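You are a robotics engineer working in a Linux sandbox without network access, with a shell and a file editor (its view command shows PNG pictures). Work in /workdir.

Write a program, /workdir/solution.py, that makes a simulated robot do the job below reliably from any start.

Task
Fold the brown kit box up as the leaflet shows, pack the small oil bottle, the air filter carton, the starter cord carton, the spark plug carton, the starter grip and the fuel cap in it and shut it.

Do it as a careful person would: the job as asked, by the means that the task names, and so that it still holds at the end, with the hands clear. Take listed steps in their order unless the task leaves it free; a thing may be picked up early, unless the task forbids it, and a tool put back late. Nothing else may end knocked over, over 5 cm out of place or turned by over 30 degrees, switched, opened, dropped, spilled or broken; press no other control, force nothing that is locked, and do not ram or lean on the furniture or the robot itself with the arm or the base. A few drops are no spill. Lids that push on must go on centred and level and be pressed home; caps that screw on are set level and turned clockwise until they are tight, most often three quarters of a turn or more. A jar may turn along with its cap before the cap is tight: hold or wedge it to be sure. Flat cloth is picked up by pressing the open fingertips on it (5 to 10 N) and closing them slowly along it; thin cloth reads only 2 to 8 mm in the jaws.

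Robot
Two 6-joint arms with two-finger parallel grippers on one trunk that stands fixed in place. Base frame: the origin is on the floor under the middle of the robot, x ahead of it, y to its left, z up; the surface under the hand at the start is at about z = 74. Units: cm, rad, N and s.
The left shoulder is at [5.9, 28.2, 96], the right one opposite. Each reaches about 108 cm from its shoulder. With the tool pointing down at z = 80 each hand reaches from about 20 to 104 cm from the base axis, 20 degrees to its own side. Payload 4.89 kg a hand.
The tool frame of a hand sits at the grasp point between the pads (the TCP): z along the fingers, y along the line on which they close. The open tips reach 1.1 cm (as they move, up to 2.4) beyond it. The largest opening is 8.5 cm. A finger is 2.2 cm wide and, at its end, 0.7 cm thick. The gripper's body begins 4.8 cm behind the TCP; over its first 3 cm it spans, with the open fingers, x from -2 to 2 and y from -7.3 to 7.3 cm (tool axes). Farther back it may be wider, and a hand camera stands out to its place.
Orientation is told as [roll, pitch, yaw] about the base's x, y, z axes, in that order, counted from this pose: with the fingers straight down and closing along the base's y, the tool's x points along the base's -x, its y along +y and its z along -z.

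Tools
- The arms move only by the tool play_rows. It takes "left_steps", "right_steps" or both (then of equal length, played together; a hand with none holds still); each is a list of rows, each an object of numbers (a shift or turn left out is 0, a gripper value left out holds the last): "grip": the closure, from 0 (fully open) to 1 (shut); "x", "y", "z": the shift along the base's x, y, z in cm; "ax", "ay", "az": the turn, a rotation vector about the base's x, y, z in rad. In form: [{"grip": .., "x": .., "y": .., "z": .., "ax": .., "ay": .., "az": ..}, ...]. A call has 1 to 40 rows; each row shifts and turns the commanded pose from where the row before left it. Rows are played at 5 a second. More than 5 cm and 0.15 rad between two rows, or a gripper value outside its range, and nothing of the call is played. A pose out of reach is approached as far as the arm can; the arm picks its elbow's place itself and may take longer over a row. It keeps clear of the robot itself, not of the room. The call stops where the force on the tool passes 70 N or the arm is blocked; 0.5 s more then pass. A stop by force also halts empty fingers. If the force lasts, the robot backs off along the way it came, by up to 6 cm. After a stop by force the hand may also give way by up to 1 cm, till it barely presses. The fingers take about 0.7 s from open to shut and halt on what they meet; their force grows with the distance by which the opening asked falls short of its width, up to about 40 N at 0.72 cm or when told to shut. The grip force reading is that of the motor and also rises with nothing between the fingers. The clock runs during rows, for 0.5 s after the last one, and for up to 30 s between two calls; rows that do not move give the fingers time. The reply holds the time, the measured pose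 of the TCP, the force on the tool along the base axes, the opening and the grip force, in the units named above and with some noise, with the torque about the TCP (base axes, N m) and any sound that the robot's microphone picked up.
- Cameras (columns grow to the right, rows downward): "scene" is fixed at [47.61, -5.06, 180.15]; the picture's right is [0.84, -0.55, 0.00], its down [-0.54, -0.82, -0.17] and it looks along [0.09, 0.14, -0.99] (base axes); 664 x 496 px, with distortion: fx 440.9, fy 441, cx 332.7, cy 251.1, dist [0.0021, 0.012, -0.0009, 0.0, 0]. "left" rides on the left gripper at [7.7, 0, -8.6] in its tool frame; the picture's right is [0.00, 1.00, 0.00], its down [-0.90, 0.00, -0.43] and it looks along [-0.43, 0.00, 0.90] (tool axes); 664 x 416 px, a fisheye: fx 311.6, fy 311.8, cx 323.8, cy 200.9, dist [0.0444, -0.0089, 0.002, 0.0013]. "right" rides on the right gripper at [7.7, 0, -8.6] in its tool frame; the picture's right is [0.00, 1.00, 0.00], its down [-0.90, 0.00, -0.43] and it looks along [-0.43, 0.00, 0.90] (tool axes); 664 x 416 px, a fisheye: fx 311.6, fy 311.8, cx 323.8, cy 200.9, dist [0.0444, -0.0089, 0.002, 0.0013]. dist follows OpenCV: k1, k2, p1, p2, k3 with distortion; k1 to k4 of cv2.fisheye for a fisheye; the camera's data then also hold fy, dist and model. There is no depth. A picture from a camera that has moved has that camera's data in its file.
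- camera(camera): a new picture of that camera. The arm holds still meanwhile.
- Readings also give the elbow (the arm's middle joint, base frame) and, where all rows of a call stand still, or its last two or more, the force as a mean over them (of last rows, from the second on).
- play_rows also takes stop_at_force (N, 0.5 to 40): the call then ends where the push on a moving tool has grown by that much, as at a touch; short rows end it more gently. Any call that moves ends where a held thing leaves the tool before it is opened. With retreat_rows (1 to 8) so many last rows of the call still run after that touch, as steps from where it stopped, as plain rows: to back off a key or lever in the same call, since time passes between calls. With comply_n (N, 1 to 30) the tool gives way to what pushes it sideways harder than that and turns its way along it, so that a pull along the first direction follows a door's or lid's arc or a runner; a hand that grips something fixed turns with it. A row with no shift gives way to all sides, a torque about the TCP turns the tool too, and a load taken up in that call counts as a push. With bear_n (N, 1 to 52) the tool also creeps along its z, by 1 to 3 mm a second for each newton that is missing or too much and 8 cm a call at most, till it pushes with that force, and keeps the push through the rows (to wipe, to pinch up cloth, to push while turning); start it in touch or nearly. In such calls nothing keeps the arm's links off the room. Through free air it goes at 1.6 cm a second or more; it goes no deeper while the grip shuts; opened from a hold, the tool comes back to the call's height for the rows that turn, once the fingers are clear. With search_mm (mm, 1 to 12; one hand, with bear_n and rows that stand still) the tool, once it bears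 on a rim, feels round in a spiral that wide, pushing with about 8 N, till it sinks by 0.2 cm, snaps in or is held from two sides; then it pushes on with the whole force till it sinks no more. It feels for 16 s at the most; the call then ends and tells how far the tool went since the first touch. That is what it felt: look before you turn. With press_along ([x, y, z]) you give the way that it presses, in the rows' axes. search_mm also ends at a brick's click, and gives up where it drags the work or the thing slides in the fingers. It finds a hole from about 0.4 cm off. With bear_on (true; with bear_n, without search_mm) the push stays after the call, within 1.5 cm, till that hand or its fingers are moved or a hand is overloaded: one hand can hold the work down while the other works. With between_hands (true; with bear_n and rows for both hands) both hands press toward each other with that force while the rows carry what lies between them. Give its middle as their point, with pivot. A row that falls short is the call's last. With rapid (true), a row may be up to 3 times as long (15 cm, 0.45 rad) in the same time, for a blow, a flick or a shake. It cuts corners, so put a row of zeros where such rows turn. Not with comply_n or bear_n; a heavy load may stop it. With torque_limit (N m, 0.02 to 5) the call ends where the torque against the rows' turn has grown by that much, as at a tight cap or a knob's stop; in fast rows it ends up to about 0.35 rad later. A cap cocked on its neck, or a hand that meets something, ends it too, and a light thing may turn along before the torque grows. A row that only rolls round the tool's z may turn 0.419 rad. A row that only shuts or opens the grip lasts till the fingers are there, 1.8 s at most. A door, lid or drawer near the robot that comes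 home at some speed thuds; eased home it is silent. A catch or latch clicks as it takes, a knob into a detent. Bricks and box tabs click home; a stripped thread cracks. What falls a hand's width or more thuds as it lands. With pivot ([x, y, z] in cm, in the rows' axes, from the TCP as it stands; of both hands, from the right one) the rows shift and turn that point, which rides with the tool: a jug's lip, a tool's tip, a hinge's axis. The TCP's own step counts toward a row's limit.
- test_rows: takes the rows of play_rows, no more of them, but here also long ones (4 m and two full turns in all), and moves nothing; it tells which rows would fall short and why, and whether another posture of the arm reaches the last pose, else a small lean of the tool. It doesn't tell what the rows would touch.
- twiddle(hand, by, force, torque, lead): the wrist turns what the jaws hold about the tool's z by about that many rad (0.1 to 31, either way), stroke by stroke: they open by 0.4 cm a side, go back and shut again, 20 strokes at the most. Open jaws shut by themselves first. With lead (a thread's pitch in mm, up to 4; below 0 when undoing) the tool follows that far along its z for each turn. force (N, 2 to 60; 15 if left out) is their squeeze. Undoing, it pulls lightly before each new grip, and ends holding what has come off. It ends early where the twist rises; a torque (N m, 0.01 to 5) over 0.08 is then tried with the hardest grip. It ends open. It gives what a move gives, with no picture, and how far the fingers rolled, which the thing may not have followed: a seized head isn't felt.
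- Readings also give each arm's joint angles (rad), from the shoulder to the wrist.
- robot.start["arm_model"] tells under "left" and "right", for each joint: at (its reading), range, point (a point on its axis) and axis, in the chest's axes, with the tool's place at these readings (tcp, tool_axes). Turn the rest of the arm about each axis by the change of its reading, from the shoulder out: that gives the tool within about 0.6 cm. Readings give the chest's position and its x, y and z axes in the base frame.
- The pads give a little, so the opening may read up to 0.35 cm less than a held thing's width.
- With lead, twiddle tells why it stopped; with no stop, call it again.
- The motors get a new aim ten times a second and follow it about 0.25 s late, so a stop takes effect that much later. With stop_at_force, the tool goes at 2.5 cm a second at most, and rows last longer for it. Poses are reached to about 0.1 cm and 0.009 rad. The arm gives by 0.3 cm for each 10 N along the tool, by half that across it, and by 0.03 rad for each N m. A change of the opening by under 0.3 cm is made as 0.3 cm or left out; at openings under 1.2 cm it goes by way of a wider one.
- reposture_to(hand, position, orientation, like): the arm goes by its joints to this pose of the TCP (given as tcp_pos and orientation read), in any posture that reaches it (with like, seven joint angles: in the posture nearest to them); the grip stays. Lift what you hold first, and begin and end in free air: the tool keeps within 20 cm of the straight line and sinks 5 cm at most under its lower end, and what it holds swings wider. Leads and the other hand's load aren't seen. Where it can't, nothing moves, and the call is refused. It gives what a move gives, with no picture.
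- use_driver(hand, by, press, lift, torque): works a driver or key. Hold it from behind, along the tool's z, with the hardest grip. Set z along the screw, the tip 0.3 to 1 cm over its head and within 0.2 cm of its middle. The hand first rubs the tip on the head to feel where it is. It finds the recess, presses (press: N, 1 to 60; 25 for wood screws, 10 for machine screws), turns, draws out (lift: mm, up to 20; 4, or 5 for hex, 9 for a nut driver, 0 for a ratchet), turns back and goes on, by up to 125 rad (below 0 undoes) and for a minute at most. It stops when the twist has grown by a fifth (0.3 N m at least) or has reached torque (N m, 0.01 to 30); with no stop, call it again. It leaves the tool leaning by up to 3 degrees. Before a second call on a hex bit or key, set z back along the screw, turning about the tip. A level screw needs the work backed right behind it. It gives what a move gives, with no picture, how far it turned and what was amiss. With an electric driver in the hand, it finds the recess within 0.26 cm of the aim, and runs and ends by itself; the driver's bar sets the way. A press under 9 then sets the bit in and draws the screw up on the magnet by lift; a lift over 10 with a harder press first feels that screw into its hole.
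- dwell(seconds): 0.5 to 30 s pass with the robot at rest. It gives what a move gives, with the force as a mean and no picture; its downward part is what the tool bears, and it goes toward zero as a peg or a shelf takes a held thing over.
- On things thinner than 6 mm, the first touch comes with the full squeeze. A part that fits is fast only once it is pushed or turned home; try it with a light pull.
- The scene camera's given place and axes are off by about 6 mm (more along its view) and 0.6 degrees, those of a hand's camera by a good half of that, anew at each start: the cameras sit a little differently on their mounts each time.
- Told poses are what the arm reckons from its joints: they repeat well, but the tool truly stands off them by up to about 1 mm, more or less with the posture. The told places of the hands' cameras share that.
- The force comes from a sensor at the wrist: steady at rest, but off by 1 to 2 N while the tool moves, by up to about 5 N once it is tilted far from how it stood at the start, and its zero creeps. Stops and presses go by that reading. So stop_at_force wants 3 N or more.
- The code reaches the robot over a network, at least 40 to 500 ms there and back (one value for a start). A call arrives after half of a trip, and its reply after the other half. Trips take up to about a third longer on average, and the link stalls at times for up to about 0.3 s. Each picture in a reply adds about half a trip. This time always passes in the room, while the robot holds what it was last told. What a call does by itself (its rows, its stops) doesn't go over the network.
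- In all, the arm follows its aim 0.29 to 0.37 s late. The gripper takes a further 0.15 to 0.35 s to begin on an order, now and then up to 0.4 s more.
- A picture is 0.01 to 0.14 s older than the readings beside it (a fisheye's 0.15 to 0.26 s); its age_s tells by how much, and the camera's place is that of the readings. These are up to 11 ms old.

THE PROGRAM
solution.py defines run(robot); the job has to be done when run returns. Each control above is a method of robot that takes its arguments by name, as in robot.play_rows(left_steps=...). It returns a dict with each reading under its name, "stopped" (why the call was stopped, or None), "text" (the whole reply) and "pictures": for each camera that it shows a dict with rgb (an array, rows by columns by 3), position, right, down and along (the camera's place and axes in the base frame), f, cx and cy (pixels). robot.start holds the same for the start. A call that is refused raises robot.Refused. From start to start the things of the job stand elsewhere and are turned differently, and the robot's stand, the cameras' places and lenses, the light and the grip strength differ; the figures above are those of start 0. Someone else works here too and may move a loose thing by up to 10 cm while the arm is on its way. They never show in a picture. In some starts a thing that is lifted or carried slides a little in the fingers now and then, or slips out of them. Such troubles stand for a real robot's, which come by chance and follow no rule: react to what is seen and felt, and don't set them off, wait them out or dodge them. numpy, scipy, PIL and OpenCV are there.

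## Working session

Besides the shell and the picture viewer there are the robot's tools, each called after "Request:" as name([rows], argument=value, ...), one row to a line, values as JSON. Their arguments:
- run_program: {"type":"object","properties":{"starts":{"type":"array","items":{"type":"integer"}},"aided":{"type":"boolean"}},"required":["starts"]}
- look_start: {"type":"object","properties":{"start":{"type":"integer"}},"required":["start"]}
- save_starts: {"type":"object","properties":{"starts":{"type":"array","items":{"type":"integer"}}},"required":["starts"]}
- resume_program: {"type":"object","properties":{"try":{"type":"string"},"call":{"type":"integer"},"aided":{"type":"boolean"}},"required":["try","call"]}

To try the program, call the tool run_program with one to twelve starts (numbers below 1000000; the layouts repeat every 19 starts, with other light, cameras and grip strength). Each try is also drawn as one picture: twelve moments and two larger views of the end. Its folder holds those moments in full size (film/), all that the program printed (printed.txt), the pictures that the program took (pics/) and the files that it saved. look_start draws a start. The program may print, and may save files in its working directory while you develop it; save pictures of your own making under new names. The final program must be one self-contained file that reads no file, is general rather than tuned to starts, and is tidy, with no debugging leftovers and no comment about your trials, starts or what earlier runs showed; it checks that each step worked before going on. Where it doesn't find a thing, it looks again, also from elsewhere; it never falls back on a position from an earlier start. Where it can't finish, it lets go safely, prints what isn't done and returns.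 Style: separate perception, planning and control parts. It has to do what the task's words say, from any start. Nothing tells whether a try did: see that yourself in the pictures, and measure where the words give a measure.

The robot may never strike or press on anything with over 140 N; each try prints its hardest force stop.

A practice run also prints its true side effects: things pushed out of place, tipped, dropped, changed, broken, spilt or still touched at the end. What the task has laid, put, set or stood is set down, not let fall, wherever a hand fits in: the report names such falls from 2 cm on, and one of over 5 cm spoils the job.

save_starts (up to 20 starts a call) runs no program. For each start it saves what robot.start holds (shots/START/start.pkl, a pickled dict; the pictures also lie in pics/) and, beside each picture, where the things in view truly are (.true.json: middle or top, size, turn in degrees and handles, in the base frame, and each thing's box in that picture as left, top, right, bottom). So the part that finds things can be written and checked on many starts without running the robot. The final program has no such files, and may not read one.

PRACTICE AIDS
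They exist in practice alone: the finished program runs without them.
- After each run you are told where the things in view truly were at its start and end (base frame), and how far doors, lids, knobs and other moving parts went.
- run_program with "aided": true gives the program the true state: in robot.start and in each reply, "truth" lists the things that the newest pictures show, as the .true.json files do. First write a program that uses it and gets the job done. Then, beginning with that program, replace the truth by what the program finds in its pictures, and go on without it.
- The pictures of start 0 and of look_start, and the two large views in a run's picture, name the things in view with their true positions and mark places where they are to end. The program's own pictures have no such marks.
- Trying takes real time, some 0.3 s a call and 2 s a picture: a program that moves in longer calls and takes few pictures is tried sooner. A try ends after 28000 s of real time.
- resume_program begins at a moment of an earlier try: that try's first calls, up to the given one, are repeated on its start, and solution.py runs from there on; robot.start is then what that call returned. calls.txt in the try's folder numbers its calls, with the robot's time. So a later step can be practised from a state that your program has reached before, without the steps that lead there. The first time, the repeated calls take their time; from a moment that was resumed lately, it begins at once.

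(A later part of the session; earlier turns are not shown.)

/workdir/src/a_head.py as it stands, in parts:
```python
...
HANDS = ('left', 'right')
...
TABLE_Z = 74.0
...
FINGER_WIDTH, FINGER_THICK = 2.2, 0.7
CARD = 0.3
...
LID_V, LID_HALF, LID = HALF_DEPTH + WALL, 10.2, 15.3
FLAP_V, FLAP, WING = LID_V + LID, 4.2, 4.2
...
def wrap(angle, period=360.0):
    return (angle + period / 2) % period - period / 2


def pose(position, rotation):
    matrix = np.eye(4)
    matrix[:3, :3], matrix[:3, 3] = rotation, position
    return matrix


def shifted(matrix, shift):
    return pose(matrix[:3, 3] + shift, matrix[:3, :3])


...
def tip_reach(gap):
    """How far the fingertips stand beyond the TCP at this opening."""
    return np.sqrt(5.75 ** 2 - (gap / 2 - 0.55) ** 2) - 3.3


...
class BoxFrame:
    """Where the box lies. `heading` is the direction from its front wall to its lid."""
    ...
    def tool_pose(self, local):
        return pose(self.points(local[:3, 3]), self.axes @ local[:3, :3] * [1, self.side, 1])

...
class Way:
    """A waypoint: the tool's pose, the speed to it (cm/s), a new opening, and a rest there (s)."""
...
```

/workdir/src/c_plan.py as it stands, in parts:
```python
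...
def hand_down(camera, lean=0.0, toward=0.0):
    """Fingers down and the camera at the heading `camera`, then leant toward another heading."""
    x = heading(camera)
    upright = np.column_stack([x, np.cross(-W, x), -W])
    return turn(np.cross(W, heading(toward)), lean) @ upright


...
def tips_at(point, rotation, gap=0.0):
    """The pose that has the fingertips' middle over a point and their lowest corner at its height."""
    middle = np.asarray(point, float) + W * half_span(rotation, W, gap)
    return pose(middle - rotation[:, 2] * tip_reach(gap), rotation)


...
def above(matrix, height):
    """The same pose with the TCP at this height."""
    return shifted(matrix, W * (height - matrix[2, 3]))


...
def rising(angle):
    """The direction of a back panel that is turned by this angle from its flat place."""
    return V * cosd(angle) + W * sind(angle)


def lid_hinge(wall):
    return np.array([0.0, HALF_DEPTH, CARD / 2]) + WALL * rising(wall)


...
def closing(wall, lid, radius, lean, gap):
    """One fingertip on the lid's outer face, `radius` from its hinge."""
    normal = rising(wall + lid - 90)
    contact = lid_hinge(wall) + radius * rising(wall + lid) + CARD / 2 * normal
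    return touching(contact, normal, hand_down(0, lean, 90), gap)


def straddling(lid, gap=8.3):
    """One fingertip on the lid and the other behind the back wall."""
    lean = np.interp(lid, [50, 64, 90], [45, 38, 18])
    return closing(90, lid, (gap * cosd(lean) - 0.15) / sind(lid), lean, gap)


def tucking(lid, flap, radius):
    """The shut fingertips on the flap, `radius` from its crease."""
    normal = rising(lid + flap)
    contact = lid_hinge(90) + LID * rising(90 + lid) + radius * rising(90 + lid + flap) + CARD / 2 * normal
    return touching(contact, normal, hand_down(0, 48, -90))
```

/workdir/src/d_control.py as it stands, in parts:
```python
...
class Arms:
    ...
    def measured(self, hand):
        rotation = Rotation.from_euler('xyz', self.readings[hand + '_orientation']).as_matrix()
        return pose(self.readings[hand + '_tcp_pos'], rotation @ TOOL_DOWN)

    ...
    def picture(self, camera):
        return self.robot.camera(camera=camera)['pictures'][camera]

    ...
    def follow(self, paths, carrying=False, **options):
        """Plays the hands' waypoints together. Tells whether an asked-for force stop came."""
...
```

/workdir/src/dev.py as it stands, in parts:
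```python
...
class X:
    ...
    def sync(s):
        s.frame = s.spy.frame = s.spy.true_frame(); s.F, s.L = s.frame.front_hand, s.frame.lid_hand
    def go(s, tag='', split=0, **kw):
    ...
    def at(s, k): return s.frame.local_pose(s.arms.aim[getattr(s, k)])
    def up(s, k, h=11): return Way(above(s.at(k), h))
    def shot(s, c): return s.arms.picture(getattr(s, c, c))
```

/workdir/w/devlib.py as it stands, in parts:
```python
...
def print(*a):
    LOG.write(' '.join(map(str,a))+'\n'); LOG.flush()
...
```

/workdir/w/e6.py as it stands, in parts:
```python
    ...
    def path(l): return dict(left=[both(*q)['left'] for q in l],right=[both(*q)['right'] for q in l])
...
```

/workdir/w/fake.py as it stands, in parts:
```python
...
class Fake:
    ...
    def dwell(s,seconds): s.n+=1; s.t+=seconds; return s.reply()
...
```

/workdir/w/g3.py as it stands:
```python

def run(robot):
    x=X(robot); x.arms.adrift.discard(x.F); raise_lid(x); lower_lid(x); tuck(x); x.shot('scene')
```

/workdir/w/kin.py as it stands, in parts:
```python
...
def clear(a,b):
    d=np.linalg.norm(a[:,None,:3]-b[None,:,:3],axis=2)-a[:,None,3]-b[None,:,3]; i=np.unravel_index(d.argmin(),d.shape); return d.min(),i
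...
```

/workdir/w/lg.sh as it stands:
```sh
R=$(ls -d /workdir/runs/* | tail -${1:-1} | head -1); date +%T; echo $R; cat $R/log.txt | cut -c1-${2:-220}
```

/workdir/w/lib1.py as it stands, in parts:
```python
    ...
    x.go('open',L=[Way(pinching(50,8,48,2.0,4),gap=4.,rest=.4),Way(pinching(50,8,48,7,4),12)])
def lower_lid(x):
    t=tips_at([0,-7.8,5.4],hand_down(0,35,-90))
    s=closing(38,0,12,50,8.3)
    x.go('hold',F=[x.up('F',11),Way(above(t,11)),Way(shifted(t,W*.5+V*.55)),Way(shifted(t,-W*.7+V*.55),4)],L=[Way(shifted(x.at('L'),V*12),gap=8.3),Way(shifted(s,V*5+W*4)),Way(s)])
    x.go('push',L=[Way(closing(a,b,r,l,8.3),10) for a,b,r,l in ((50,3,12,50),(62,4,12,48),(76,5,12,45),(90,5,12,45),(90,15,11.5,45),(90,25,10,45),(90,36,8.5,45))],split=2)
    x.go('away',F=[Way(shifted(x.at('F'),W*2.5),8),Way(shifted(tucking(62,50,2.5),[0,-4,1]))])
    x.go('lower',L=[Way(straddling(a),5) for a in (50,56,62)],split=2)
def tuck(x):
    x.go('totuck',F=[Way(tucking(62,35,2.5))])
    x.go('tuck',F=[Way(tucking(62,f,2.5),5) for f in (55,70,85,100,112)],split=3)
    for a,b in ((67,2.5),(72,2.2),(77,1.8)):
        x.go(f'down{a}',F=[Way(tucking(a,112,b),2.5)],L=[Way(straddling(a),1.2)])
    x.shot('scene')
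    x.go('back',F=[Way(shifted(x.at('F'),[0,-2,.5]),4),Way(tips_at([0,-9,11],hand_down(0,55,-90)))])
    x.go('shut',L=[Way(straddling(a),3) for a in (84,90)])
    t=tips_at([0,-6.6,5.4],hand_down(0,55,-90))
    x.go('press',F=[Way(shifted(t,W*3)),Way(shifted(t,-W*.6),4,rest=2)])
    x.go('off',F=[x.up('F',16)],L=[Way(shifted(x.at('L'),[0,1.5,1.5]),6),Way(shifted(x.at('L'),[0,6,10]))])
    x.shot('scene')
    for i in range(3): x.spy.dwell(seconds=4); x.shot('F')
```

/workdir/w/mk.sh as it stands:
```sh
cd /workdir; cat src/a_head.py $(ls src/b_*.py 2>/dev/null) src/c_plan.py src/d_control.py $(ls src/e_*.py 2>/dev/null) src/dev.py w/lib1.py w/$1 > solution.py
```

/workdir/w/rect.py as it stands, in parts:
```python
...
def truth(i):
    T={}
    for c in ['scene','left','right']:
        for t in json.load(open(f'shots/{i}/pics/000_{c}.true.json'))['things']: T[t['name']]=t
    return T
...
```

```bash
cd /workdir && python - <<'E'
s=open('w/lib1.py').read()
i=s.index('def lower_lid(x):'); j=s.index('def tuck(x):')
s=s[:i]+'''def lower_lid(x):
    x.spy.always=('bw','lid','lf')
    t=tips_at([0,-7.6,5.4],hand_down(0,55,-90))
    s=closing(34,0,12,50,8.3)
    x.go('up',F=[x.up('F',11)],L=[Way(shifted(x.at('L'),V*12),gap=8.3)])
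    x.go('hold',F=[Way(above(t,11)),Way(shifted(t,W*.5)),Way(shifted(t,-W*.6),4)],L=[Way(shifted(s,V*5+W*4)),Way(s)])
    x.go('push',L=[Way(closing(a,b,r,l,8.3),10) for a,b,r,l in ((50,3,12,50),(62,4,12,48),(76,5,12,45),(90,5,12,45),(90,15,11.5,45),(90,25,10,45),(90,36,8.5,45))],split=4)
    x.go('lower',L=[Way(straddling(a),5) for a in (50,56,62)],split=2)
    x.go('away',F=[Way(shifted(x.at('F'),W*1.5-V*1),8),Way(shifted(tucking(62,50,2.5),[0,-4,0]))])
'''+s[j:]
open('w/lib1.py','w').write(s)
open('w/g3.py','w').write('''
def run(robot):
    x=X(robot); lower_lid(x); tuck(x); x.shot('scene')
''')
E
sh w/mk.sh g3.py; python w/fake.py 4; sed -n '118,122p' runs/036_start4/calls.txt | cut -c1-150
```

```text
call 5: clear (np.float64(5.6), 2, (35, 31)) reach 0.0 j7 0.29 low 4.0
call 6: clear (np.float64(5.3), 0, (35, 31)) reach 0.0 j7 0.30 low 4.0
call 7: clear (np.float64(5.9), 0, (35, 31)) reach 0.0 j7 0.28 low 4.8
call 10: clear (np.float64(4.8), 1, (35, 32)) reach 0.0 j7 0.14 low 6.6
call 11: clear (np.float64(4.5), 1, (35, 32)) reach 0.0 j7 0.32 low 6.7
call 12: clear (np.float64(4.2), 1, (35, 32)) reach 0.0 j7 0.33 low 6.9
call 13: clear (np.float64(3.9), 1, (35, 32)) reach 0.0 j7 0.34 low 6.3
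call 15: clear (np.float64(4.6), 0, (35, 32)) reach 0.0 j7 0.29 low 6.4
call 17: clear (np.float64(2.9), 4, (35, 34)) reach 0.0 j7 0.22 low 4.0
call 18: clear (np.float64(3.9), 0, (35, 34)) reach 0.0 j7 0.37 low 7.1
calls 26 time 42.0
118 274.5 s play_rows
119 276.6 s play_rows
120 279.6 s play_rows
121 283.2 s play_rows
122 285.2 s play_rows
```

Request:
resume_program(try="runs/036_start4", call=120, aided=true)

```text
start 4: the program ran to its end; ended at 328 s after 27 calls; force stops 0; side effects: kit box flap is still touched; picture: runs/037_start4/film.png
truly, at the start (base frame, cm): brown kit box middle [64.4, 8.4, 74.1], turned -179.0 degrees; small oil bottle middle [76.1, -42.4, 75.0], turned 160.0 degrees; brown kit box inside top [64.4, 8.2, 74.3], turned -179.0 degrees; air filter carton middle [81.6, 31.7, 75.0], turned 82.0 degrees; starter cord carton middle [56.7, 35.0, 75.0], turned 38.0 degrees; spark plug carton middle [48.7, 31.8, 75.1], turned 99.0 degrees; starter grip middle [81.1, -28.2, 74.9], turned -42.0 degrees; fuel cap middle [56.1, -30.8, 75.0], turned -113.0 degrees; brown kit box lid flap middle [64.7, -22.3, 74.1], turned to 0.0 degrees (shut 90.0, open 0.0); brown kit box right lid wing middle [52.4, -13.0, 74.1], turned to 0.0 degrees (shut 90.0, open 0.0); brown kit box lid middle [64.6, -12.5, 74.1], turned to 0.0 degrees (shut 90.0, open 0.0); brown kit box right front ear middle [51.1, 19.0, 74.1], turned to -0.0 degrees (shut 90.0, open 0.0); brown kit box inner wall middle [64.2, 24.9, 74.1], turned to -0.0 degrees (shut 90.0, open 0.0); brown kit box wall top middle [64.2, 22.0, 74.1], turned to -0.0 degrees (shut 90.0, open 0.0); brown kit box front wall middle [64.3, 19.1, 74.1], turned to -0.0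 degrees (shut 90.0, open 0.0); brown kit box back wall middle [64.5, -2.3, 74.1], turned to -0.0 degrees (shut 90.0, open 0.0)
truly, at the end (base frame, cm): brown kit box middle [65.2, 8.0, 74.1], turned 180.0 degrees; small oil bottle middle [76.1, -42.4, 75.0], turned 160.0 degrees; brown kit box inside top [65.2, 7.8, 74.3], turned 180.0 degrees; air filter carton middle [81.6, 31.7, 75.0], turned 82.0 degrees; starter cord carton middle [56.7, 35.0, 75.0], turned 38.0 degrees; spark plug carton middle [48.7, 31.8, 75.1], turned 99.0 degrees; starter grip middle [81.1, -28.2, 74.9], turned -42.0 degrees; fuel cap middle [56.1, -30.8, 75.0], turned -113.0 degrees; brown kit box lid flap middle [65.2, 14.3, 87.7], turned to 23.1 degrees (shut 90.0, open 0.0); brown kit box lid middle [65.1, 5.7, 83.3], turned to 64.4 degrees (shut 90.0, open 0.0); brown kit box wall top middle [65.2, 15.8, 79.2], turned to 91.9 degrees (shut 90.0, open 0.0); brown kit box back wall middle [65.1, -0.5, 76.7], turned to 83.4 degrees (shut 90.0, open 0.0); brown kit box front wall middle [65.2, 16.2, 76.7], turned to 89.4 degrees (shut 90.0, open 0.0); brown kit box inner wall middle [65.2, 15.5, 76.7], turned to 87.3 degrees (shut 90.0, open 0.0); brown kit box right back ear middle [57.3, 0.2, 76.7], turned to 89.1 degrees (shut 90.0, open 0.0); brown kit box right lid wing middle [55.2, 7.1, 81.8], turned to 97.0 degrees (shut 90.0, open 0.0)
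truly, parts that move: brown kit box lid flap turns from 90 (shut) to 0 (open) degrees: 0 at the start, -0.1 to 83.3 on the way, 23.1 at the end; brown kit box right lid wing turns from 90 (shut) to 0 (open) degrees: 0 at the start, 0 to 97.6 on the way, 97 at the end; brown kit box lid turns from 90 (shut) to 0 (open) degrees: 0 at the start, -0.4 to 89.7 on the way, 64.4 at the end; brown kit box right front ear turns from 90 (shut) to 0 (open) degrees: -0 at the start, -0 to 89.6 on the way, 89.6 at the end; brown kit box inner wall turns from 90 (shut) to 0 (open) degrees: -0 at the start, -0 to 87.3 on the way, 87.3 at the end; brown kit box wall top turns from 90 (shut) to 0 (open) degrees: -0 at the start, -0 to 92 on the way, 91.9 at the end; brown kit box front wall turns from 90 (shut) to 0 (open) degrees: -0 at the start, -0 to 89.5 on the way, 89.4 at the end; brown kit box back wall turns from 90 (shut) to 0 (open) degrees: -0 at the start, -0.1 to 90.5 on the way, 83.4 at the end
```

```bash
cd /workdir && sh w/lg.sh
```

```text
08:43:39
/workdir/runs/037_start4
/workdir/runs/037_start4
#1 up 282s L(0.3,2.7,8.6) F(1,-0,-0) g0.0/27 R(0.1,28.9,25.9) F(0,1,1) g8.3/0 bw=34 rbe=89 wt=92 lbe=87 iw=87 rs=89 ls=89 lf=50 rfe=90 lid=0 box=(65.0, 8.6, 74.1, -180.0, 0)
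#2 hold 285s L(0.0,-9.7,7.0) F(2,-1,10) g0.0/28 R(0.1,26.5,6.6) F(4,1,0) g8.3/0 lf=50 lid=0 rlw=98 llw=96 bw=37
#3 push0 288s R(0.0,11.6,14.6) F(3,1,0) g8.3/0 lid=6 lf=50 bw=88 lbe=89 box=(65.0, 8.6, 74.2, -180.0, 0)
#4 push4 290s R(0.0,7.6,9.7) F(2,1,2) g8.3/0 lid=33 bw=90 rbe=90 lbe=90 lf=50 box=(65.0, 8.6, 74.1, -180.0, 0)
#5 lower0 292s R(0.0,6.2,7.7) F(3,0,3) g8.3/2 lid=53 bw=90 lf=50
#6 lower2 292s R(0.1,5.9,7.1) F(3,0,3) g8.3/2 bw=90 lid=59 lf=50
#7 away 294s L(0.1,-13.0,13.8) F(1,-1,-1) g0.0/28 bw=90 lid=60 lf=50
#8 totuck 295s L(0.1,-9.3,14.4) F(1,-1,0) g0.0/28 lf=50 bw=90 lid=59 box=(65.0, 8.7, 74.1, -180.0, 0)
#9 tuck0 297s L(0.0,-9.1,11.5) F(1,-1,2) g0.0/28 lf=62 lid=67 bw=90 box=(65.1, 8.2, 74.2, 180.0, 0)
#10 tuck3 298s L(-0.0,-8.2,11.2) F(1,-6,3) g0.0/27 lf=81 lid=72 bw=85 lbe=89 rbe=89 box=(65.1, 8.3, 74.1, 180.0, 0)
#11 down67 300s L(-0.0,-8.6,9.9) F(1,-5,2) g0.0/27 R(0.0,5.8,6.8) F(3,4,2) g8.4/3 lf=83 lid=76 bw=86 rlw=97 llw=95
#12 down72 301s L(0.0,-8.8,9.1) F(0,-4,6) g0.0/27 R(0.0,5.6,6.6) F(1,4,3) g8.4/3 lf=83 lid=78 bw=86
#13 down77 302s L(-0.1,-9.1,8.3) F(1,-6,7) g0.0/28 R(0.0,5.4,6.4) F(3,6,5) g8.5/5 lf=83 lid=78 bw=86
#14  shot scene lf=83 lid=78 bw=86 fw=90
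#15 back 304s L(0.0,-11.0,13.0) F(1,-0,-0) g0.0/28 lid=77 bw=89 lf=50 lbe=90 rbe=90 fw=89 box=(65.1, 8.4, 74.1, 180.0, 0)
#16 shut 306s R(0.0,4.7,5.6) F(2,1,2) g8.3/1 !! stopped in row 2 (right hand): the held thing left the tool; the commanded pose is now the measured  lid=86 bw=90 lf=36 fw=90 box=(65.1, 8.6, 74.1, 180.0, 0)
#17  307s R(0.0,4.7,5.5) F(3,2,7) g8.4/3 bw=90 lid=86 lf=35 fw=89
#18 press 311s L(0.0,-8.5,7.5) F(5,2,21) g0.0/28 lf=0 bw=89 lid=90 box=(65.1, 8.6, 74.2, 180.0, 0)
#19 off 313s L(0.0,-8.6,16.1) F(1,-1,-0) g0.0/28 R(0.0,10.8,15.1) F(2,0,0) g8.3/0 lf=23 lid=64 bw=83 rbe=89 lbe=89 box=(65.2, 8.0, 74.1, 180.0, 0)
#20  shot scene lf=23 lid=64 bw=83
#21  318s L(0.0,-8.6,16.1) F(1,-1,-0) g0.0/27 R(0.0,10.8,15.2) F(2,0,0) g8.3/0 lf=23 lid=64 bw=83
#22  shot left lf=23 lid=64 bw=83
#23  323s L(0.0,-8.6,16.1) F(1,-0,-0) g0.0/27 R(0.0,10.8,15.2) F(2,0,0) g8.3/0 lf=23 lid=64 bw=83
#24  shot left lf=23 lid=64 bw=83
#25  328s L(0.0,-8.6,16.1) F(1,-1,-0) g0.0/28 R(0.0,10.8,15.2) F(2,0,-0) g8.3/0 lf=23 lid=64 bw=83
#26  shot left lf=23 lid=64 bw=83
#27  shot scene lf=23 lid=64 bw=83
```

```bash
cd /workdir && python - <<'E'
s=open('src/c_plan.py').read()
i=s.index('def tucking(')
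s=s[:i]+'''def tucking(lid, flap, overlap):
    """The side of the shut fingers on the flap's edge, their tips `overlap` beyond it."""
    rotation = hand_down(0, 22, -90)
    edge = lid_hinge(90) + LID * rising(90 + lid) + FLAP * rising(90 + lid + flap) + CARD / 2 * rising(lid + flap)
    return pose(edge - rotation[:, 1] * FINGER_THICK + rotation[:, 2] * (overlap - tip_reach(0)), rotation)
'''
open('src/c_plan.py','w').write(s)
s=open('w/lib1.py').read()
j=s.index('def tuck(x):')
s=s[:j]+'''def tuck(x):
    x.spy.always=('bw','lid','lf')
    x.go('totuck',F=[Way(shifted(tucking(66,50,1.3),-V*2))],L=[Way(straddling(68),3)])
    x.go('tuck',F=[Way(tucking(66,f,1.3),5) for f in (50,62,74,86,98,110)],split=2)
    p=tucking(66,110,1.3); p=shifted(p,[0,-.15,-.15])
    for a in (74,79,83):
        x.go(f'down{a}',F=[Way(p,2.5)],L=[Way(straddling(a),1.5)])
    x.go('back',F=[Way(shifted(x.at('F'),[0,-2,.5]),4),Way(tips_at([0,-10,9],hand_down(0,55,-90)))])
    x.go('shut',L=[Way(straddling(a),3) for a in (87,92)])
    t=tips_at([0,-6.6,5.4],hand_down(0,55,-90))
    x.go('press',F=[Way(shifted(t,W*3)),Way(shifted(t,-W*.6),4,rest=1)])
    x.go('off',F=[x.up('F',16)],L=[Way(shifted(x.at('L'),[0,1.5,1.5]),6),Way(shifted(x.at('L'),[0,6,10]))])
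    for i in range(3): x.spy.dwell(seconds=4)
'''
open('w/lib1.py','w').write(s)
open('w/g3.py','w').write('''
def run(robot):
    x=X(robot); x.arms.adrift.clear(); tuck(x); x.shot('scene')
''')
import sys
exec(open('src/a_head.py').read()+open('src/c_plan.py').read())
print(hand_down(0,22,-90), tucking(66,110,1.3), straddling(68),straddling(83))
E
sh w/mk.sh g3.py; python w/fake.py 4
```

```text
[[ 1.00000000e+00 -4.45870297e-18 -2.29380383e-17]
 [ 4.45870297e-18 -9.27183855e-01  3.74606593e-01]
 [-2.29380383e-17 -3.74606593e-01 -9.27183855e-01]] [[ 1.00000000e+00 -4.45870297e-18 -2.29380383e-17  2.88950795e-17]
 [ 4.45870297e-18 -9.27183855e-01  3.74606593e-01 -6.04174976e+00]
 [-2.29380383e-17 -3.74606593e-01 -9.27183855e-01  8.59780614e+00]
 [ 0.00000000e+00  0.00000000e+00  0.00000000e+00  1.00000000e+00]] [[ 1.00000000e+00  1.10266361e-17 -3.50540547e-17 -4.27122098e-18]
 [-1.10266361e-17 -8.19921367e-01 -5.72476158e-01  5.63108931e+00]
 [-3.50540547e-17  5.72476158e-01 -8.19921367e-01  6.67267987e+00]
 [ 0.00000000e+00  0.00000000e+00  0.00000000e+00  1.00000000e+00]] [[ 1.00000000e+00  5.02954899e-18 -2.43032044e-17  7.89218650e-18]
 [-5.02954899e-18 -9.17861232e-01 -3.96901448e-01  4.97892137e+00]
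 [-2.43032044e-17  3.96901448e-01 -9.17861232e-01  5.75508975e+00]
 [ 0.00000000e+00  0.00000000e+00  0.00000000e+00  1.00000000e+00]]
call 3: clear (np.float64(3.6), 2, (35, 31)) reach 0.0 j7 0.06 low 6.8
call 4: clear (np.float64(1.9), 1, (35, 31)) reach 0.0 j7 0.08 low 6.8
call 5: clear (np.float64(0.2), 1, (35, 31)) reach 0.0 j7 0.11 low 6.8
call 6: clear (np.float64(0.2), 0, (35, 31)) reach 0.0 j7 0.34 low 6.9
call 7: clear (np.float64(-0.2), 1, (35, 32)) reach 0.0 j7 0.35 low 7.2
call 8: clear (np.float64(-0.3), 0, (35, 32)) reach 0.0 j7 0.36 low 7.4
call 9: clear (np.float64(0.4), 0, (35, 32)) reach 0.0 j7 0.32 low 7.4
call 11: clear (np.float64(2.8), 4, (35, 34)) reach 0.0 j7 0.22 low 4.0
call 12: clear (np.float64(3.8), 0, (35, 34)) reach 0.0 j7 0.37 low 7.1
calls 16 time 40.2
```

```bash
cd /workdir && sed -i 's/return pose(edge - rotation\[:, 1\] \* FINGER_THICK + rotation/return pose(edge + rotation[:, 1] * FINGER_THICK + rotation/' src/c_plan.py && sed -i 's/tucking(66,50,1.3),-V\*2))/tucking(66,50,1.3),-V*2),gap=0.)/' w/lib1.py && sh w/mk.sh g3.py; python w/fake.py 4
```

```text
call 5: clear (np.float64(5.4), 1, (35, 31)) reach 0.0 j7 0.09 low 6.8
call 6: clear (np.float64(5.0), 1, (35, 31)) reach 0.0 j7 0.34 low 6.9
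call 7: clear (np.float64(4.7), 1, (35, 31)) reach 0.0 j7 0.35 low 7.2
call 8: clear (np.float64(4.5), 1, (35, 31)) reach 0.0 j7 0.36 low 7.4
call 9: clear (np.float64(5.2), 0, (35, 31)) reach 0.0 j7 0.32 low 7.4
call 11: clear (np.float64(5.0), 5, (35, 31)) reach 0.0 j7 0.22 low 5.8
call 12: clear (np.float64(5.9), 0, (35, 33)) reach 0.0 j7 0.37 low 8.1
calls 16 time 40.4
```

Request:
resume_program(try="runs/037_start4", call=127, aided=true)

```text
start 4: the program ran to its end; ended at 328 s after 16 calls; force stops 0; side effects: none; picture: runs/038_start4/film.png
truly, at the start (base frame, cm): brown kit box middle [64.4, 8.4, 74.1], turned -179.0 degrees; small oil bottle middle [76.1, -42.4, 75.0], turned 160.0 degrees; brown kit box inside top [64.4, 8.2, 74.3], turned -179.0 degrees; air filter carton middle [81.6, 31.7, 75.0], turned 82.0 degrees; starter cord carton middle [56.7, 35.0, 75.0], turned 38.0 degrees; spark plug carton middle [48.7, 31.8, 75.1], turned 99.0 degrees; starter grip middle [81.1, -28.2, 74.9], turned -42.0 degrees; fuel cap middle [56.1, -30.8, 75.0], turned -113.0 degrees; brown kit box lid flap middle [64.7, -22.3, 74.1], turned to 0.0 degrees (shut 90.0, open 0.0); brown kit box right lid wing middle [52.4, -13.0, 74.1], turned to 0.0 degrees (shut 90.0, open 0.0); brown kit box lid middle [64.6, -12.5, 74.1], turned to 0.0 degrees (shut 90.0, open 0.0); brown kit box right front ear middle [51.1, 19.0, 74.1], turned to -0.0 degrees (shut 90.0, open 0.0); brown kit box inner wall middle [64.2, 24.9, 74.1], turned to -0.0 degrees (shut 90.0, open 0.0); brown kit box wall top middle [64.2, 22.0, 74.1], turned to -0.0 degrees (shut 90.0, open 0.0); brown kit box front wall middle [64.3, 19.1, 74.1], turned to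 -0.0 degrees (shut 90.0, open 0.0); brown kit box back wall middle [64.5, -2.3, 74.1], turned to -0.0 degrees (shut 90.0, open 0.0)
truly, at the end (base frame, cm): brown kit box middle [65.0, 9.7, 74.1], turned -180.0 degrees; small oil bottle middle [76.1, -42.4, 75.0], turned 160.0 degrees; brown kit box inside top [65.0, 9.6, 74.3], turned -180.0 degrees; air filter carton middle [81.6, 31.7, 75.0], turned 82.0 degrees; starter cord carton middle [56.7, 35.0, 75.0], turned 38.0 degrees; spark plug carton middle [48.7, 31.8, 75.1], turned 99.0 degrees; starter grip middle [81.1, -28.2, 74.9], turned -42.0 degrees; fuel cap middle [56.1, -30.8, 75.0], turned -113.0 degrees; brown kit box wall top middle [65.0, 17.6, 79.2], turned to 91.9 degrees (shut 90.0, open 0.0); brown kit box back wall middle [65.0, 1.5, 76.7], turned to 88.0 degrees (shut 90.0, open 0.0); brown kit box inner wall middle [65.0, 17.2, 76.7], turned to 87.3 degrees (shut 90.0, open 0.0); brown kit box front wall middle [65.0, 17.9, 76.7], turned to 89.4 degrees (shut 90.0, open 0.0); brown kit box lid flap middle [65.0, 16.8, 76.7], turned to 86.2 degrees (shut 90.0, open 0.0); brown kit box lid middle [65.0, 9.1, 79.0], turned to 93.7 degrees (shut 90.0, open 0.0); brown kit box right back ear middle [57.2, 1.9, 76.7], turned to 89.5 degrees (shut 90.0, open 0.0); brown kit box left back ear middle [72.8, 1.9, 76.7], turned to 89.5 degrees (shut 90.0, open 0.0)
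truly, parts that move: brown kit box lid flap turns from 90 (shut) to 0 (open) degrees: 0 at the start, 0 to 120.2 on the way, 86.2 at the end; brown kit box right lid wing turns from 90 (shut) to 0 (open) degrees: 0 at the start, 0 to 97.5 on the way, 97.5 at the end; brown kit box lid turns from 90 (shut) to 0 (open) degrees: 0 at the start, 0 to 93.7 on the way, 93.7 at the end; brown kit box right front ear turns from 90 (shut) to 0 (open) degrees: -0 at the start, -0 to 89.6 on the way, 89.6 at the end; brown kit box inner wall turns from 90 (shut) to 0 (open) degrees: -0 at the start, -0 to 87.3 on the way, 87.3 at the end; brown kit box wall top turns from 90 (shut) to 0 (open) degrees: -0 at the start, -0 to 91.9 on the way, 91.9 at the end; brown kit box front wall turns from 90 (shut) to 0 (open) degrees: -0 at the start, -0 to 89.5 on the way, 89.4 at the end; brown kit box back wall turns from 90 (shut) to 0 (open) degrees: -0 at the start, -0 to 90.5 on the way, 88 at the end
```

```bash
cd /workdir && sh w/lg.sh
```

```text
08:47:50
/workdir/runs/038_start4
/workdir/runs/038_start4
#1 totuck 296s L(-0.0,-12.8,10.6) F(0,-0,0) g0.0/27 R(0.1,5.6,6.6) F(2,0,2) g8.3/0 bw=90 lf=50 lid=66 wt=92 lbe=90 rbe=90 fw=89 iw=87 box=(64.9, 8.9, 74.1, -180.0, 0)
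#2 tuck0 297s L(0.0,-10.5,9.7) F(-1,-3,-0) g0.0/28 lf=72 bw=88 lid=67
#3 tuck2 298s L(-0.0,-9.1,8.5) F(-0,-4,-0) g0.0/28 lf=94 bw=88 lid=68 box=(65.0, 8.8, 74.1, -180.0, 0)
#4 tuck4 300s L(-0.1,-7.5,8.0) F(0,-5,-0) g0.0/27 lf=111 lid=72 bw=85 lbe=89 rbe=89 box=(65.0, 8.7, 74.1, -180.0, 0)
#5 down74 301s L(-0.0,-7.6,7.8) F(0,-4,-2) g0.0/28 R(-0.0,5.4,6.5) F(3,3,6) g8.5/5 lf=111 lid=75 bw=86
#6 down79 303s L(-0.0,-7.6,7.8) F(0,-5,-3) g0.0/28 R(-0.0,5.2,6.3) F(4,4,9) g8.5/8 lf=115 lid=78 bw=86
#7 down83 304s L(0.0,-7.6,7.7) F(-0,-6,-6) g0.0/28 R(-0.1,5.1,6.2) F(3,6,11) g8.6/8 lf=120 lid=80 bw=86 box=(65.0, 8.6, 74.1, -180.0, 0)
#8 back 306s L(-0.0,-10.3,9.2) F(1,-0,-0) g0.0/27 !! stopped in row 5 (right hand): the held thing left the tool; the commanded pose is now the measured  bw=87 lf=92 lid=85 box=(65.0, 9.4, 74.2, 180.0, 0)
#9  308s L(-0.0,-12.0,11.0) F(1,-0,-0) g0.0/28 bw=87 lid=85 lf=92 box=(65.0, 9.6, 74.1, 180.0, 0)
#10 shut 309s R(0.0,4.6,5.0) F(2,1,3) g8.3/0 bw=88 lid=93 rbe=90 lbe=90 lf=87 box=(65.0, 9.7, 74.1, -180.0, 0)
#11 press 312s L(-0.0,-8.6,6.9) F(1,-0,5) g0.0/28 bw=88 lf=86 lid=94
#12 off 314s L(0.0,-8.5,16.0) F(1,-1,-0) g0.0/28 R(0.0,10.6,14.9) F(2,0,-0) g8.3/0 bw=88 lf=86 lid=94
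#13  318s L(0.0,-8.5,16.0) F(1,-1,0) g0.0/28 R(0.0,10.6,14.9) F(2,-0,-0) g8.3/0 bw=88 lf=86 lid=94
#14  323s L(0.0,-8.5,16.0) F(1,-1,-0) g0.0/28 R(0.0,10.6,14.9) F(2,0,-0) g8.3/0 bw=88 lf=86 lid=94
#15  328s L(0.0,-8.5,16.0) F(1,-1,0) g0.0/28 R(0.0,10.6,14.9) F(2,-0,-0) g8.3/0 bw=88 lf=86 lid=94
#16  shot scene bw=88 lf=86 lid=94
```

```bash
cd /workdir && ls runs/038_start4 runs/038_start4/film && grep -i -E "heard|click" -r runs/038_start4/*.txt | head; python -c "
from PIL import Image
im=Image.open('runs/038_start4/film.png'); print(im.size); im.crop((0,600,1280,1000)).save('w/r.png')"
```

```text
runs/038_start4:
calls.txt
film
film.png
log.txt
pics
printed.txt
solution.py

runs/038_start4/film:
00_277s.png
01_277s.png
02_291s.png
03_291s.png
04_308s.png
05_308s.png
06_328s.png
07_328s.png
08_328s.png
09_328s.png
10_328s.png
11_328s.png
(1280, 1000)
```

View /workdir/w/r.png

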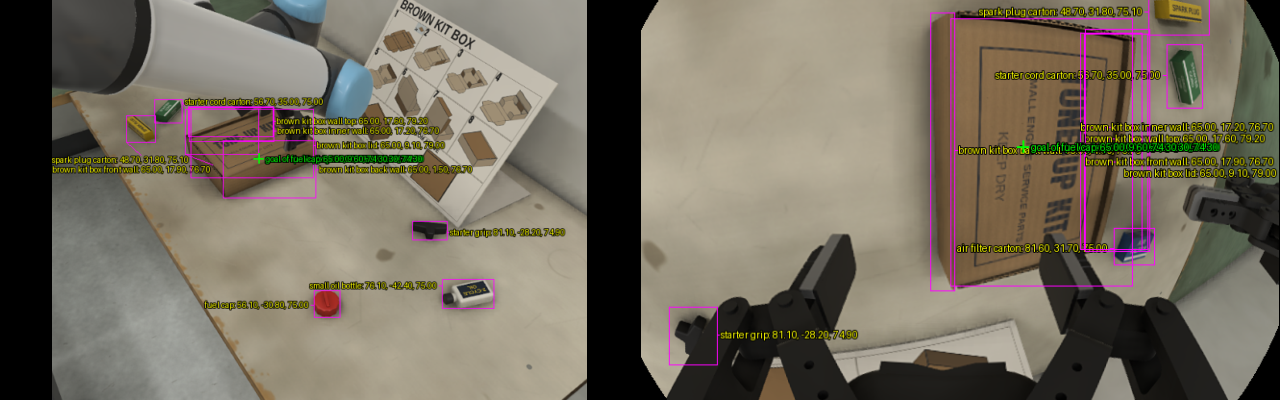

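```bash
cd /workdir && cat w/starts.txt | head -30; cat w/cam.py w/rect.py; python - <<'E'
import sys; sys.path.insert(0,'w')
from rect import truth
t=truth(0)
for k,v in list(t.items())[:9]: print(v)
E
```

```text
0 L [69.04, 28.07, 98.6] R [56.73, -18.76, 97.92] cam [ 47.61  -5.06 180.15] [-0.01, -0.0, 95.98]
     brown kit box [68.6, 5.3, 74.1] [21.3, 16.3, 0.3] -144.0
     small oil bottle [61.6, -22.2, 75.0] [8.0, 3.6, 2.1] 160.0
     brown kit box inside [68.7, 5.2, 74.3] [18.6, 12.6] -144.0
     air filter carton [68.3, 42.8, 75.0] [5.8, 4.2, 2.0] -172.0
     starter cord carton [58.7, 36.1, 75.0] [6.6, 3.0, 2.0] 86.0
     spark plug carton [75.8, 30.7, 75.1] [8.0, 2.2, 2.2] 69.0
     starter grip [61.5, -40.6, 74.9] [6.2, 3.0, 1.8] 167.0
     fuel cap [52.4, -13.2, 75.0] [4.1, 4.1, 2.1] -36.0
1 L [62.55, 33.72, 104.42] R [64.48, -24.65, 97.34] cam [  6.12  60.06 138.56] [-0.01, -0.01, 96.0]
     brown kit box [68.8, 8.1, 74.1] [21.3, 16.3, 0.3] -176.0
     small oil bottle [52.2, -22.7, 75.0] [8.0, 3.6, 2.1] 149.0
     brown kit box inside [68.8, 8.0, 74.3] [18.6, 12.6] -176.0
     air filter carton [66.3, 44.5, 75.0] [5.8, 4.2, 2.0] 85.0
     starter cord carton [68.0, 34.6, 75.0] [6.6, 3.0, 2.0] 164.0
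     spark plug carton [53.7, 37.6, 75.1] [8.0, 2.2, 2.2] 40.0
     starter grip [59.1, -34.7, 74.9] [6.2, 3.0, 1.8] 82.0
     fuel cap [86.4, -24.9, 75.0] [4.1, 4.1, 2.1] 152.0
2 L [54.64, 28.43, 97.75] R [63.56, -18.97, 105.34] cam [ 30.3  -72.37 140.76] [-0.0, -0.01, 96.0]
     brown kit box [66.2, 12.3, 74.1] [21.3, 16.3, 0.3] 145.0
     small oil bottle [70.7, -21.9, 75.0] [8.0, 3.6, 2.1] 117.0
     brown kit box inside [66.1, 12.1, 74.3] [18.6, 12.6] 145.0
     air filter carton [79.7, 44.1, 75.0] [5.8, 4.2, 2.0] -143.0
     starter cord carton [58.0, 36.5, 75.0] [6.6, 3.0, 2.0] -25.0
     spark plug carton [50.0, 48.6, 75.1] [8.0, 2.2, 2.2] -77.0
     starter grip [91.0, -29.2, 74.9] [6.2, 3.0, 1.8] -140.0
     fuel cap [76.5, -33.9, 75.0] [4.1, 4.1, 2.1] 28.0
3 L [66.55, 21.31, 104.55] R [52.01, -20.92, 108.03] cam [ 15.19 101.23 159.77] [0.0, -0.01, 96.01]
     brown kit box [63.8, 0.4, 74.1] [21.3, 16.3, 0.3] 175.0
     small oil bottle [67.3, -43.8, 75.0] [8.0, 3.6, 2.1] -121.0
import numpy as np, cv2, json
class Cam:
    def __init__(s,p):
        s.rgb=p.get('rgb'); s.pos=np.array(p['position'],float)
        s.R=np.array([p['right'],p['down'],p['along']],float)
        s.K=np.array([[p['f'],0,p['cx']],[0,p['fy'],p['cy']],[0,0,1.]]); s.d=np.array(p['dist'],float); s.fish=p['model']=='fisheye'
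    @staticmethod
    def load(f):
        p=json.load(open(f[:-4]+'.json')); p['rgb']=cv2.imread(f)[:,:,::-1].copy(); return Cam(p)
    def proj(s,P):
        P=np.asarray(P,float); c=(P.reshape(-1,3)-s.pos)@s.R.T
        if s.fish:
            r=np.hypot(c[:,0],c[:,1])+1e-9; t=np.arctan2(r,c[:,2]); t2=t*t
            td=t*(1+t2*(s.d[0]+t2*(s.d[1]+t2*(s.d[2]+t2*s.d[3])))); xy=c[:,:2]*(td/r)[:,None]
        else:
            x,y=c[:,0]/c[:,2],c[:,1]/c[:,2]; r2=x*x+y*y; k1,k2,p1,p2,k3=s.d
            g=1+r2*(k1+r2*(k2+r2*k3)); xy=np.c_[x*g+2*p1*x*y+p2*(r2+2*x*x),y*g+p1*(r2+2*y*y)+2*p2*x*y]
        return (xy*[s.K[0,0],s.K[1,1]]+s.K[:2,2]).reshape(P.shape[:-1]+(2,))
    def ray(s,uv):
        uv=np.asarray(uv,float).reshape(-1,1,2)
        n=(cv2.fisheye.undistortPoints(uv,s.K,s.d) if s.fish else cv2.undistortPoints(uv,s.K,s.d)).reshape(-1,2)
        return np.c_[n,np.ones(len(n))]@s.R
    def hit(s,uv,z):
        r=s.ray(uv); return s.pos+r*((z-s.pos[2])/r[:,2])[:,None]
    def warp(s,o,ex,ey,w,h):
        u,v=np.meshgrid(np.arange(w),np.arange(h)); P=np.array(o)+u[...,None]*np.array(ex)+v[...,None]*np.array(ey)
        m=s.proj(P).astype(np.float32); return cv2.remap(s.rgb,m[...,0],m[...,1],cv2.INTER_CUBIC)
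import sys;sys.path.insert(0,'w')
from cam import *
def truth(i):
    T={}
    for c in ['scene','left','right']:
        for t in json.load(open(f'shots/{i}/pics/000_{c}.true.json'))['things']: T[t['name']]=t
    return T
def rect(c,b,s=0.04,z=74.3,x0=-18,x1=18,y0=-22,y1=35):
    a=np.radians(b['yaw']);ex=np.array([np.cos(a),np.sin(a),0]);ey=np.array([-np.sin(a),np.cos(a),0])
    o=np.array(b['centre'][:2]+[z])+ex*x0+ey*y0
    return c.warp(o,ey*s,ex*s,int((y1-y0)/s),int((x1-x0)/s))
if __name__=='__main__':
    b=truth(0)['brown kit box']
    im=rect(Cam.load('runs/002_start0/pics/018_left.png'),b)[:,:,::-1].copy()
    for y in range(-20,36,5): cv2.line(im,(int((y+22)/.04),0),(int((y+22)/.04),15),(0,0,255)); cv2.putText(im,str(y),(int((y+22)/.04),30),0,.5,(0,0,255))
    for x in range(-15,16,5): cv2.line(im,(0,int((x+18)/.04)),(15,int((x+18)/.04)),(0,0,255)); cv2.putText(im,str(x),(20,int((x+18)/.04)),0,.5,(0,0,255))
    cv2.imwrite('w/r.png',im)
{'name': 'brown kit box', 'centre': [68.6, 5.3, 74.1], 'size': [21.3, 16.3, 0.3], 'yaw': -144.0, 'tilt': 0, 'foot_top_z': [74.0, 74.3], 'box': [417, 117, 564, 298]}
{'name': 'small oil bottle', 'centre': [61.6, -22.2, 75.0], 'size': [8.0, 3.6, 2.1], 'yaw': 160.0, 'tilt': 0, 'foot_top_z': [74.0, 76.1], 'box': [267, 142, 314, 216]}
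{'name': 'brown kit box inside', 'top': [68.7, 5.2, 74.3], 'size': [18.6, 12.6], 'yaw': -144.0}
{'name': 'air filter carton', 'centre': [68.3, 42.8, 75.0], 'size': [5.8, 4.2, 2.0], 'yaw': -172.0, 'tilt': 0, 'foot_top_z': [74.0, 76.0], 'box': [646, 201, 674, 238]}
{'name': 'starter cord carton', 'centre': [58.7, 36.1, 75.0], 'size': [6.6, 3.0, 2.0], 'yaw': 86.0, 'tilt': 0, 'foot_top_z': [74.0, 76.0], 'box': [643, 153, 676, 181]}
{'name': 'spark plug carton', 'centre': [75.8, 30.7, 75.1], 'size': [8.0, 2.2, 2.2], 'yaw': 69.0, 'tilt': 0, 'foot_top_z': [74.0, 76.2], 'box': [591, 243, 627, 277]}
{'name': 'starter grip', 'centre': [61.5, -40.6, 74.9], 'size': [6.2, 3.0, 1.8], 'yaw': 167.0, 'tilt': 0, 'foot_top_z': [74.0, 75.8], 'box': [127, 152, 157, 205]}
{'name': 'fuel cap', 'centre': [52.4, -13.2, 75.0], 'size': [4.1, 4.1, 2.1], 'yaw': -36.0, 'tilt': 0, 'foot_top_z': [74.0, 76.1], 'box': [358, 72, 403, 115]}
{'name': 'brown kit box left front ear', 'centre': [72.8, 21.8, 74.1], 'handles': [[70.7, 23.0, 74.1]], 'moves': 'turns', 'axis': [0.81, 0.59, 0.0], 'pivot': [74.6, 19.4, 74.1], 'now': -0.0, 'shut_open': [90.0, 0.0], 'box': [564, 225, 595, 266]}
```

```bash
cd /workdir && cat > w/h1.py <<'E'
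import pickle
SHOTS=[]
def snap(x,h,tag):
    p=x.arms.picture(h); SHOTS.append(dict(tag=tag,hand=h,pic={k:v for k,v in p.items()},tool=x.arms.measured(h),truth=dict(x.spy.truth),fresh=list(x.spy.fresh)))
    pickle.dump(SHOTS,open('shots.pkl','wb'))
def run(robot):
    x=X(robot); A=x.arms
    for n,(px,py,pz,cam,lean,tw) in enumerate(((60,24,112,180,8,0),(70,32,110,90,0,0),(70,22,110,270,0,0))):
        paths={}
        for h,s in (('left',1),('right',-1)):
            R=hand_down(cam*s,lean,tw*s); w=[Way(pose([px,py*s,pz],R),gap=8.5,rest=.4)]
            if n==2: w=[Way(pose([px,py*s,pz],hand_down(180)))]+w
            paths[h]=w
        A.follow(paths)
        for h in HANDS: snap(x,h,f'survey{n}')
    snap(x,'left','x') if 0 else None
    A.follow({h:[Way(pose([62,22*s,104],hand_down(180)),gap=0.)] for h,s in (('left',1),('right',-1))})
    x.sync(); f0=x.frame
    tF=tips_at([0,-4,CARD],hand_down(0,20,-90)); tL=tips_at([0,20,CARD],hand_down(0,20,90))
    x.go('down',F=[Way(above(tF,10)),Way(shifted(tF,W*.5)),Way(shifted(tF,-W*.45),4)],L=[Way(above(tL,10)),Way(shifted(tL,W*.5)),Way(shifted(tL,-W*.45),4)])
    aF,aL=x.at('F'),x.at('L'); goal=(f0.x-6,4*f0.side,f0.heading+wrap(-90*f0.side-f0.heading))
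    fr=[BoxFrame(*(np.array([f0.x,f0.y,f0.heading])*(1-k)+np.array(goal)*k)) for k in np.linspace(0,1,7)[1:]]
    x.spy.tag=f'goal {np.round(goal,1)}'
    A.follow({x.F:[Way(f.tool_pose(aF),6) for f in fr],x.L:[Way(f.tool_pose(aL),6) for f in fr]}) if 0 else None
    n=int(max(np.linalg.norm(fr[-1].tool_pose(a)[:3,3]-f0.tool_pose(a)[:3,3]) for a in (aF,aL))/1.2)+2
    fr=[BoxFrame(*(np.array([f0.x,f0.y,f0.heading])*(1-k)+np.array(goal)*k)) for k in np.linspace(0,1,n+1)[1:]]
    A.follow({x.F:[Way(f.tool_pose(aF)) for f in fr],x.L:[Way(f.tool_pose(aL)) for f in fr]})
    x.frame=x.spy.frame=fr[-1]
    x.go('up',F=[x.up('F',12)],L=[x.up('L',12)])
    for n,(vF,vL) in enumerate((((4,-12,24,0,10,180),(4,22,24,0,10,180)),((0,-14,22,-90,0,0),(0,27,22,90,0,0)),((0,-12,20,90,0,0),(0,24,20,-90,0,0)))):
        w={k:[Way(pose(v[:3],hand_down(*v[3:])),gap=8.5,rest=.4)] for k,v in (('F',vF),('L',vL))}
        if n==2:
            for k,v in (('F',vF),('L',vL)): w[k].insert(0,Way(pose(v[:3],hand_down(0))))
        x.go(f'cal{n}',**w)
        for h in HANDS: snap(x,h,f'cal{n}')
    A.follow({h:[Way(pose([62,22*s,100],hand_down(180)))] for h,s in (('left',1),('right',-1))})
    groups=dict(left=['air filter carton','starter cord carton','spark plug carton'],right=['small oil bottle','starter grip','fuel cap'])
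    for k in range(3):
        P={}
        for h in HANDS:
            t=x.spy.truth[groups[h][k]]; P[h]=pose([*t['centre'][:2],TABLE_Z+12],hand_down(180+wrap(t['yaw'],180)))
        A.follow({h:[Way(above(P[h],100)),Way(P[h],rest=.4)] for h in HANDS})
        for h in HANDS: snap(x,h,groups[h][k])
        A.follow({h:[Way(above(P[h],100))] for h in HANDS})
E
sh w/mk.sh h1.py; for i in 0 2 6 9; do python w/fake.py $i 2>&1 | tail -8; done; rm -f shots.pkl
```

```text
calls 35 time 53.400000000000006
calls 35 time 53.80000000000001
calls 35 time 52.80000000000001
call 24: clear (np.float64(33.7), 0, (26, 29)) reach 93.8 j7 1.35 low 12.3
call 27: clear (np.float64(49.5), 0, (14, 30)) reach 94.0 j7 1.26 low 14.1
call 28: clear (np.float64(53.4), 0, (14, 30)) reach 93.7 j7 3.05 low 14.0
call 31: clear (np.float64(61.1), 2, (14, 10)) reach 14.2 j7 2.75 low 14.0
call 32: clear (np.float64(30.1), 4, (14, 10)) reach 18.5 j7 2.68 low 14.0
call 35: clear (np.float64(30.1), 3, (14, 10)) reach 13.1 j7 2.37 low 14.0
calls 35 time 53.60000000000001
```

```bash
cd /workdir && python - <<'E'
import sys; sys.path.insert(0,'w')
from rect import truth
import numpy as np
for i in range(19):
    t=truth(i); b=t['brown kit box']; o=f"{i} box {b['centre'][:2]} {b['yaw']} "
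    for n in ['air filter carton','starter cord carton','spark plug carton','small oil bottle','starter grip','fuel cap']:
        if n not in t: o+=' ?'+n; continue
        x,y=t[n]['centre'][:2]; d=np.hypot(x-6,abs(y)-42)
        o+=f" ({x:.0f},{y:.0f}){'!%.0f'%d if d>86 else ''}"
    print(o, t[n]['size'], b['foot_top_z'])
E
sed -i 's/^        A.follow({h:\[Way(above(P\[h\],100)),Way(P\[h\],rest=.4)\] for h in HANDS})/        P={h:shifted(p,[min(0,93-p[0,3]),0,0]) for h,p in P.items()}\n&/' w/h1.py; sh w/mk.sh h1.py; python w/fake.py 9 | tail -5; rm -f shots.pkl
```

```text
0 box [68.6, 5.3] -144.0  (68,43) (59,36) (76,31) (62,-22) (62,-41) (52,-13) [4.1, 4.1, 2.1] [74.0, 74.3]
1 box [68.8, 8.1] -176.0  (66,44) (68,35) (54,38) (52,-23) (59,-35) (86,-25) [4.1, 4.1, 2.1] [74.0, 74.3]
2 box [66.2, 12.3] 145.0  (80,44) (58,36) (50,49) (71,-22) (91,-29) (76,-34) [4.1, 4.1, 2.1] [74.0, 74.3]
3 box [63.8, 0.4] 175.0  (62,30) (77,23) (50,31) (67,-44) (83,-35) (51,-43) [4.1, 4.1, 2.1] [74.0, 74.3]
4 box [64.4, 8.4] -179.0  (82,32) (57,35) (49,32) (76,-42) (81,-28) (56,-31) [4.1, 4.1, 2.1] [74.0, 74.3]
5 box [54.6, 2.2] 167.0  (59,31) (73,26) (39,36) (42,-41) (63,-36) (71,-34) [4.1, 4.1, 2.1] [74.0, 74.3]
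6 box [59.8, -9.1] -8.0  (46,31) (55,41) (62,32) (53,-35) (63,-43) (78,-29) [4.1, 4.1, 2.1] [74.0, 74.3]
7 box [59.9, 16.8] 160.0  (45,42) (64,43) (63,56) (48,-21) (51,-30) (64,-21) [4.1, 4.1, 2.1] [74.0, 74.3]
8 box [69.1, 8.6] 175.0  (83,40) (56,41) (59,33) (78,-36) (84,-32) (58,-28) [4.1, 4.1, 2.1] [74.0, 74.3]
9 box [75.9, 3.4] -169.0  (68,35) (94,48)!89 (80,37) (103,-32)!97 (64,-38) (60,-19) [4.1, 4.1, 2.1] [74.0, 74.3]
10 box [62.2, 14.7] 153.0  (57,41) (61,49) (78,40) (59,-27) (74,-9) (71,-42) [4.1, 4.1, 2.1] [74.0, 74.3]
11 box [62.7, -1.5] -162.0  (59,36) (76,37) (55,26) (46,-19) (46,-30) (57,-44) [4.1, 4.1, 2.1] [74.0, 74.3]
12 box [55.9, 17.7] -165.0  (77,50) (74,41) (47,42) (59,-26) (45,-20) (72,-26) [4.1, 4.1, 2.1] [74.0, 74.3]
13 box [55.4, 10.7] 169.0  (61,37) (79,43) (52,37) (66,-25) (82,-32) (58,-36) [4.1, 4.1, 2.1] [74.0, 74.3]
14 box [70.7, 8.8] -177.0  (72,36) (67,48) (55,40) (61,-35) (54,-22) (88,-27) [4.1, 4.1, 2.1] [74.0, 74.3]
15 box [55.2, -2.7] -168.0  (43,36) (64,41) (54,35) (41,-27) (49,-43) (41,-38) [4.1, 4.1, 2.1] [74.0, 74.3]
16 box [74.1, -6.5] 22.0  (72,53) (80,41) (60,44) (68,-32) (57,-27) (93,-28)!89 [4.1, 4.1, 2.1] [74.0, 74.3]
17 box [74.3, -5.8] -164.0  (87,24) (56,32) (97,30)!91 (75,-49) (54,-27) (82,-43) [4.1, 4.1, 2.1] [74.0, 74.3]
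18 box [69.0, 6.2] 175.0  (71,36) (59,52) (89,44) (70,-36) (87,-22) (88,-35) [4.1, 4.1, 2.1] [74.0, 74.3]
calls 35 time 53.60000000000001
```

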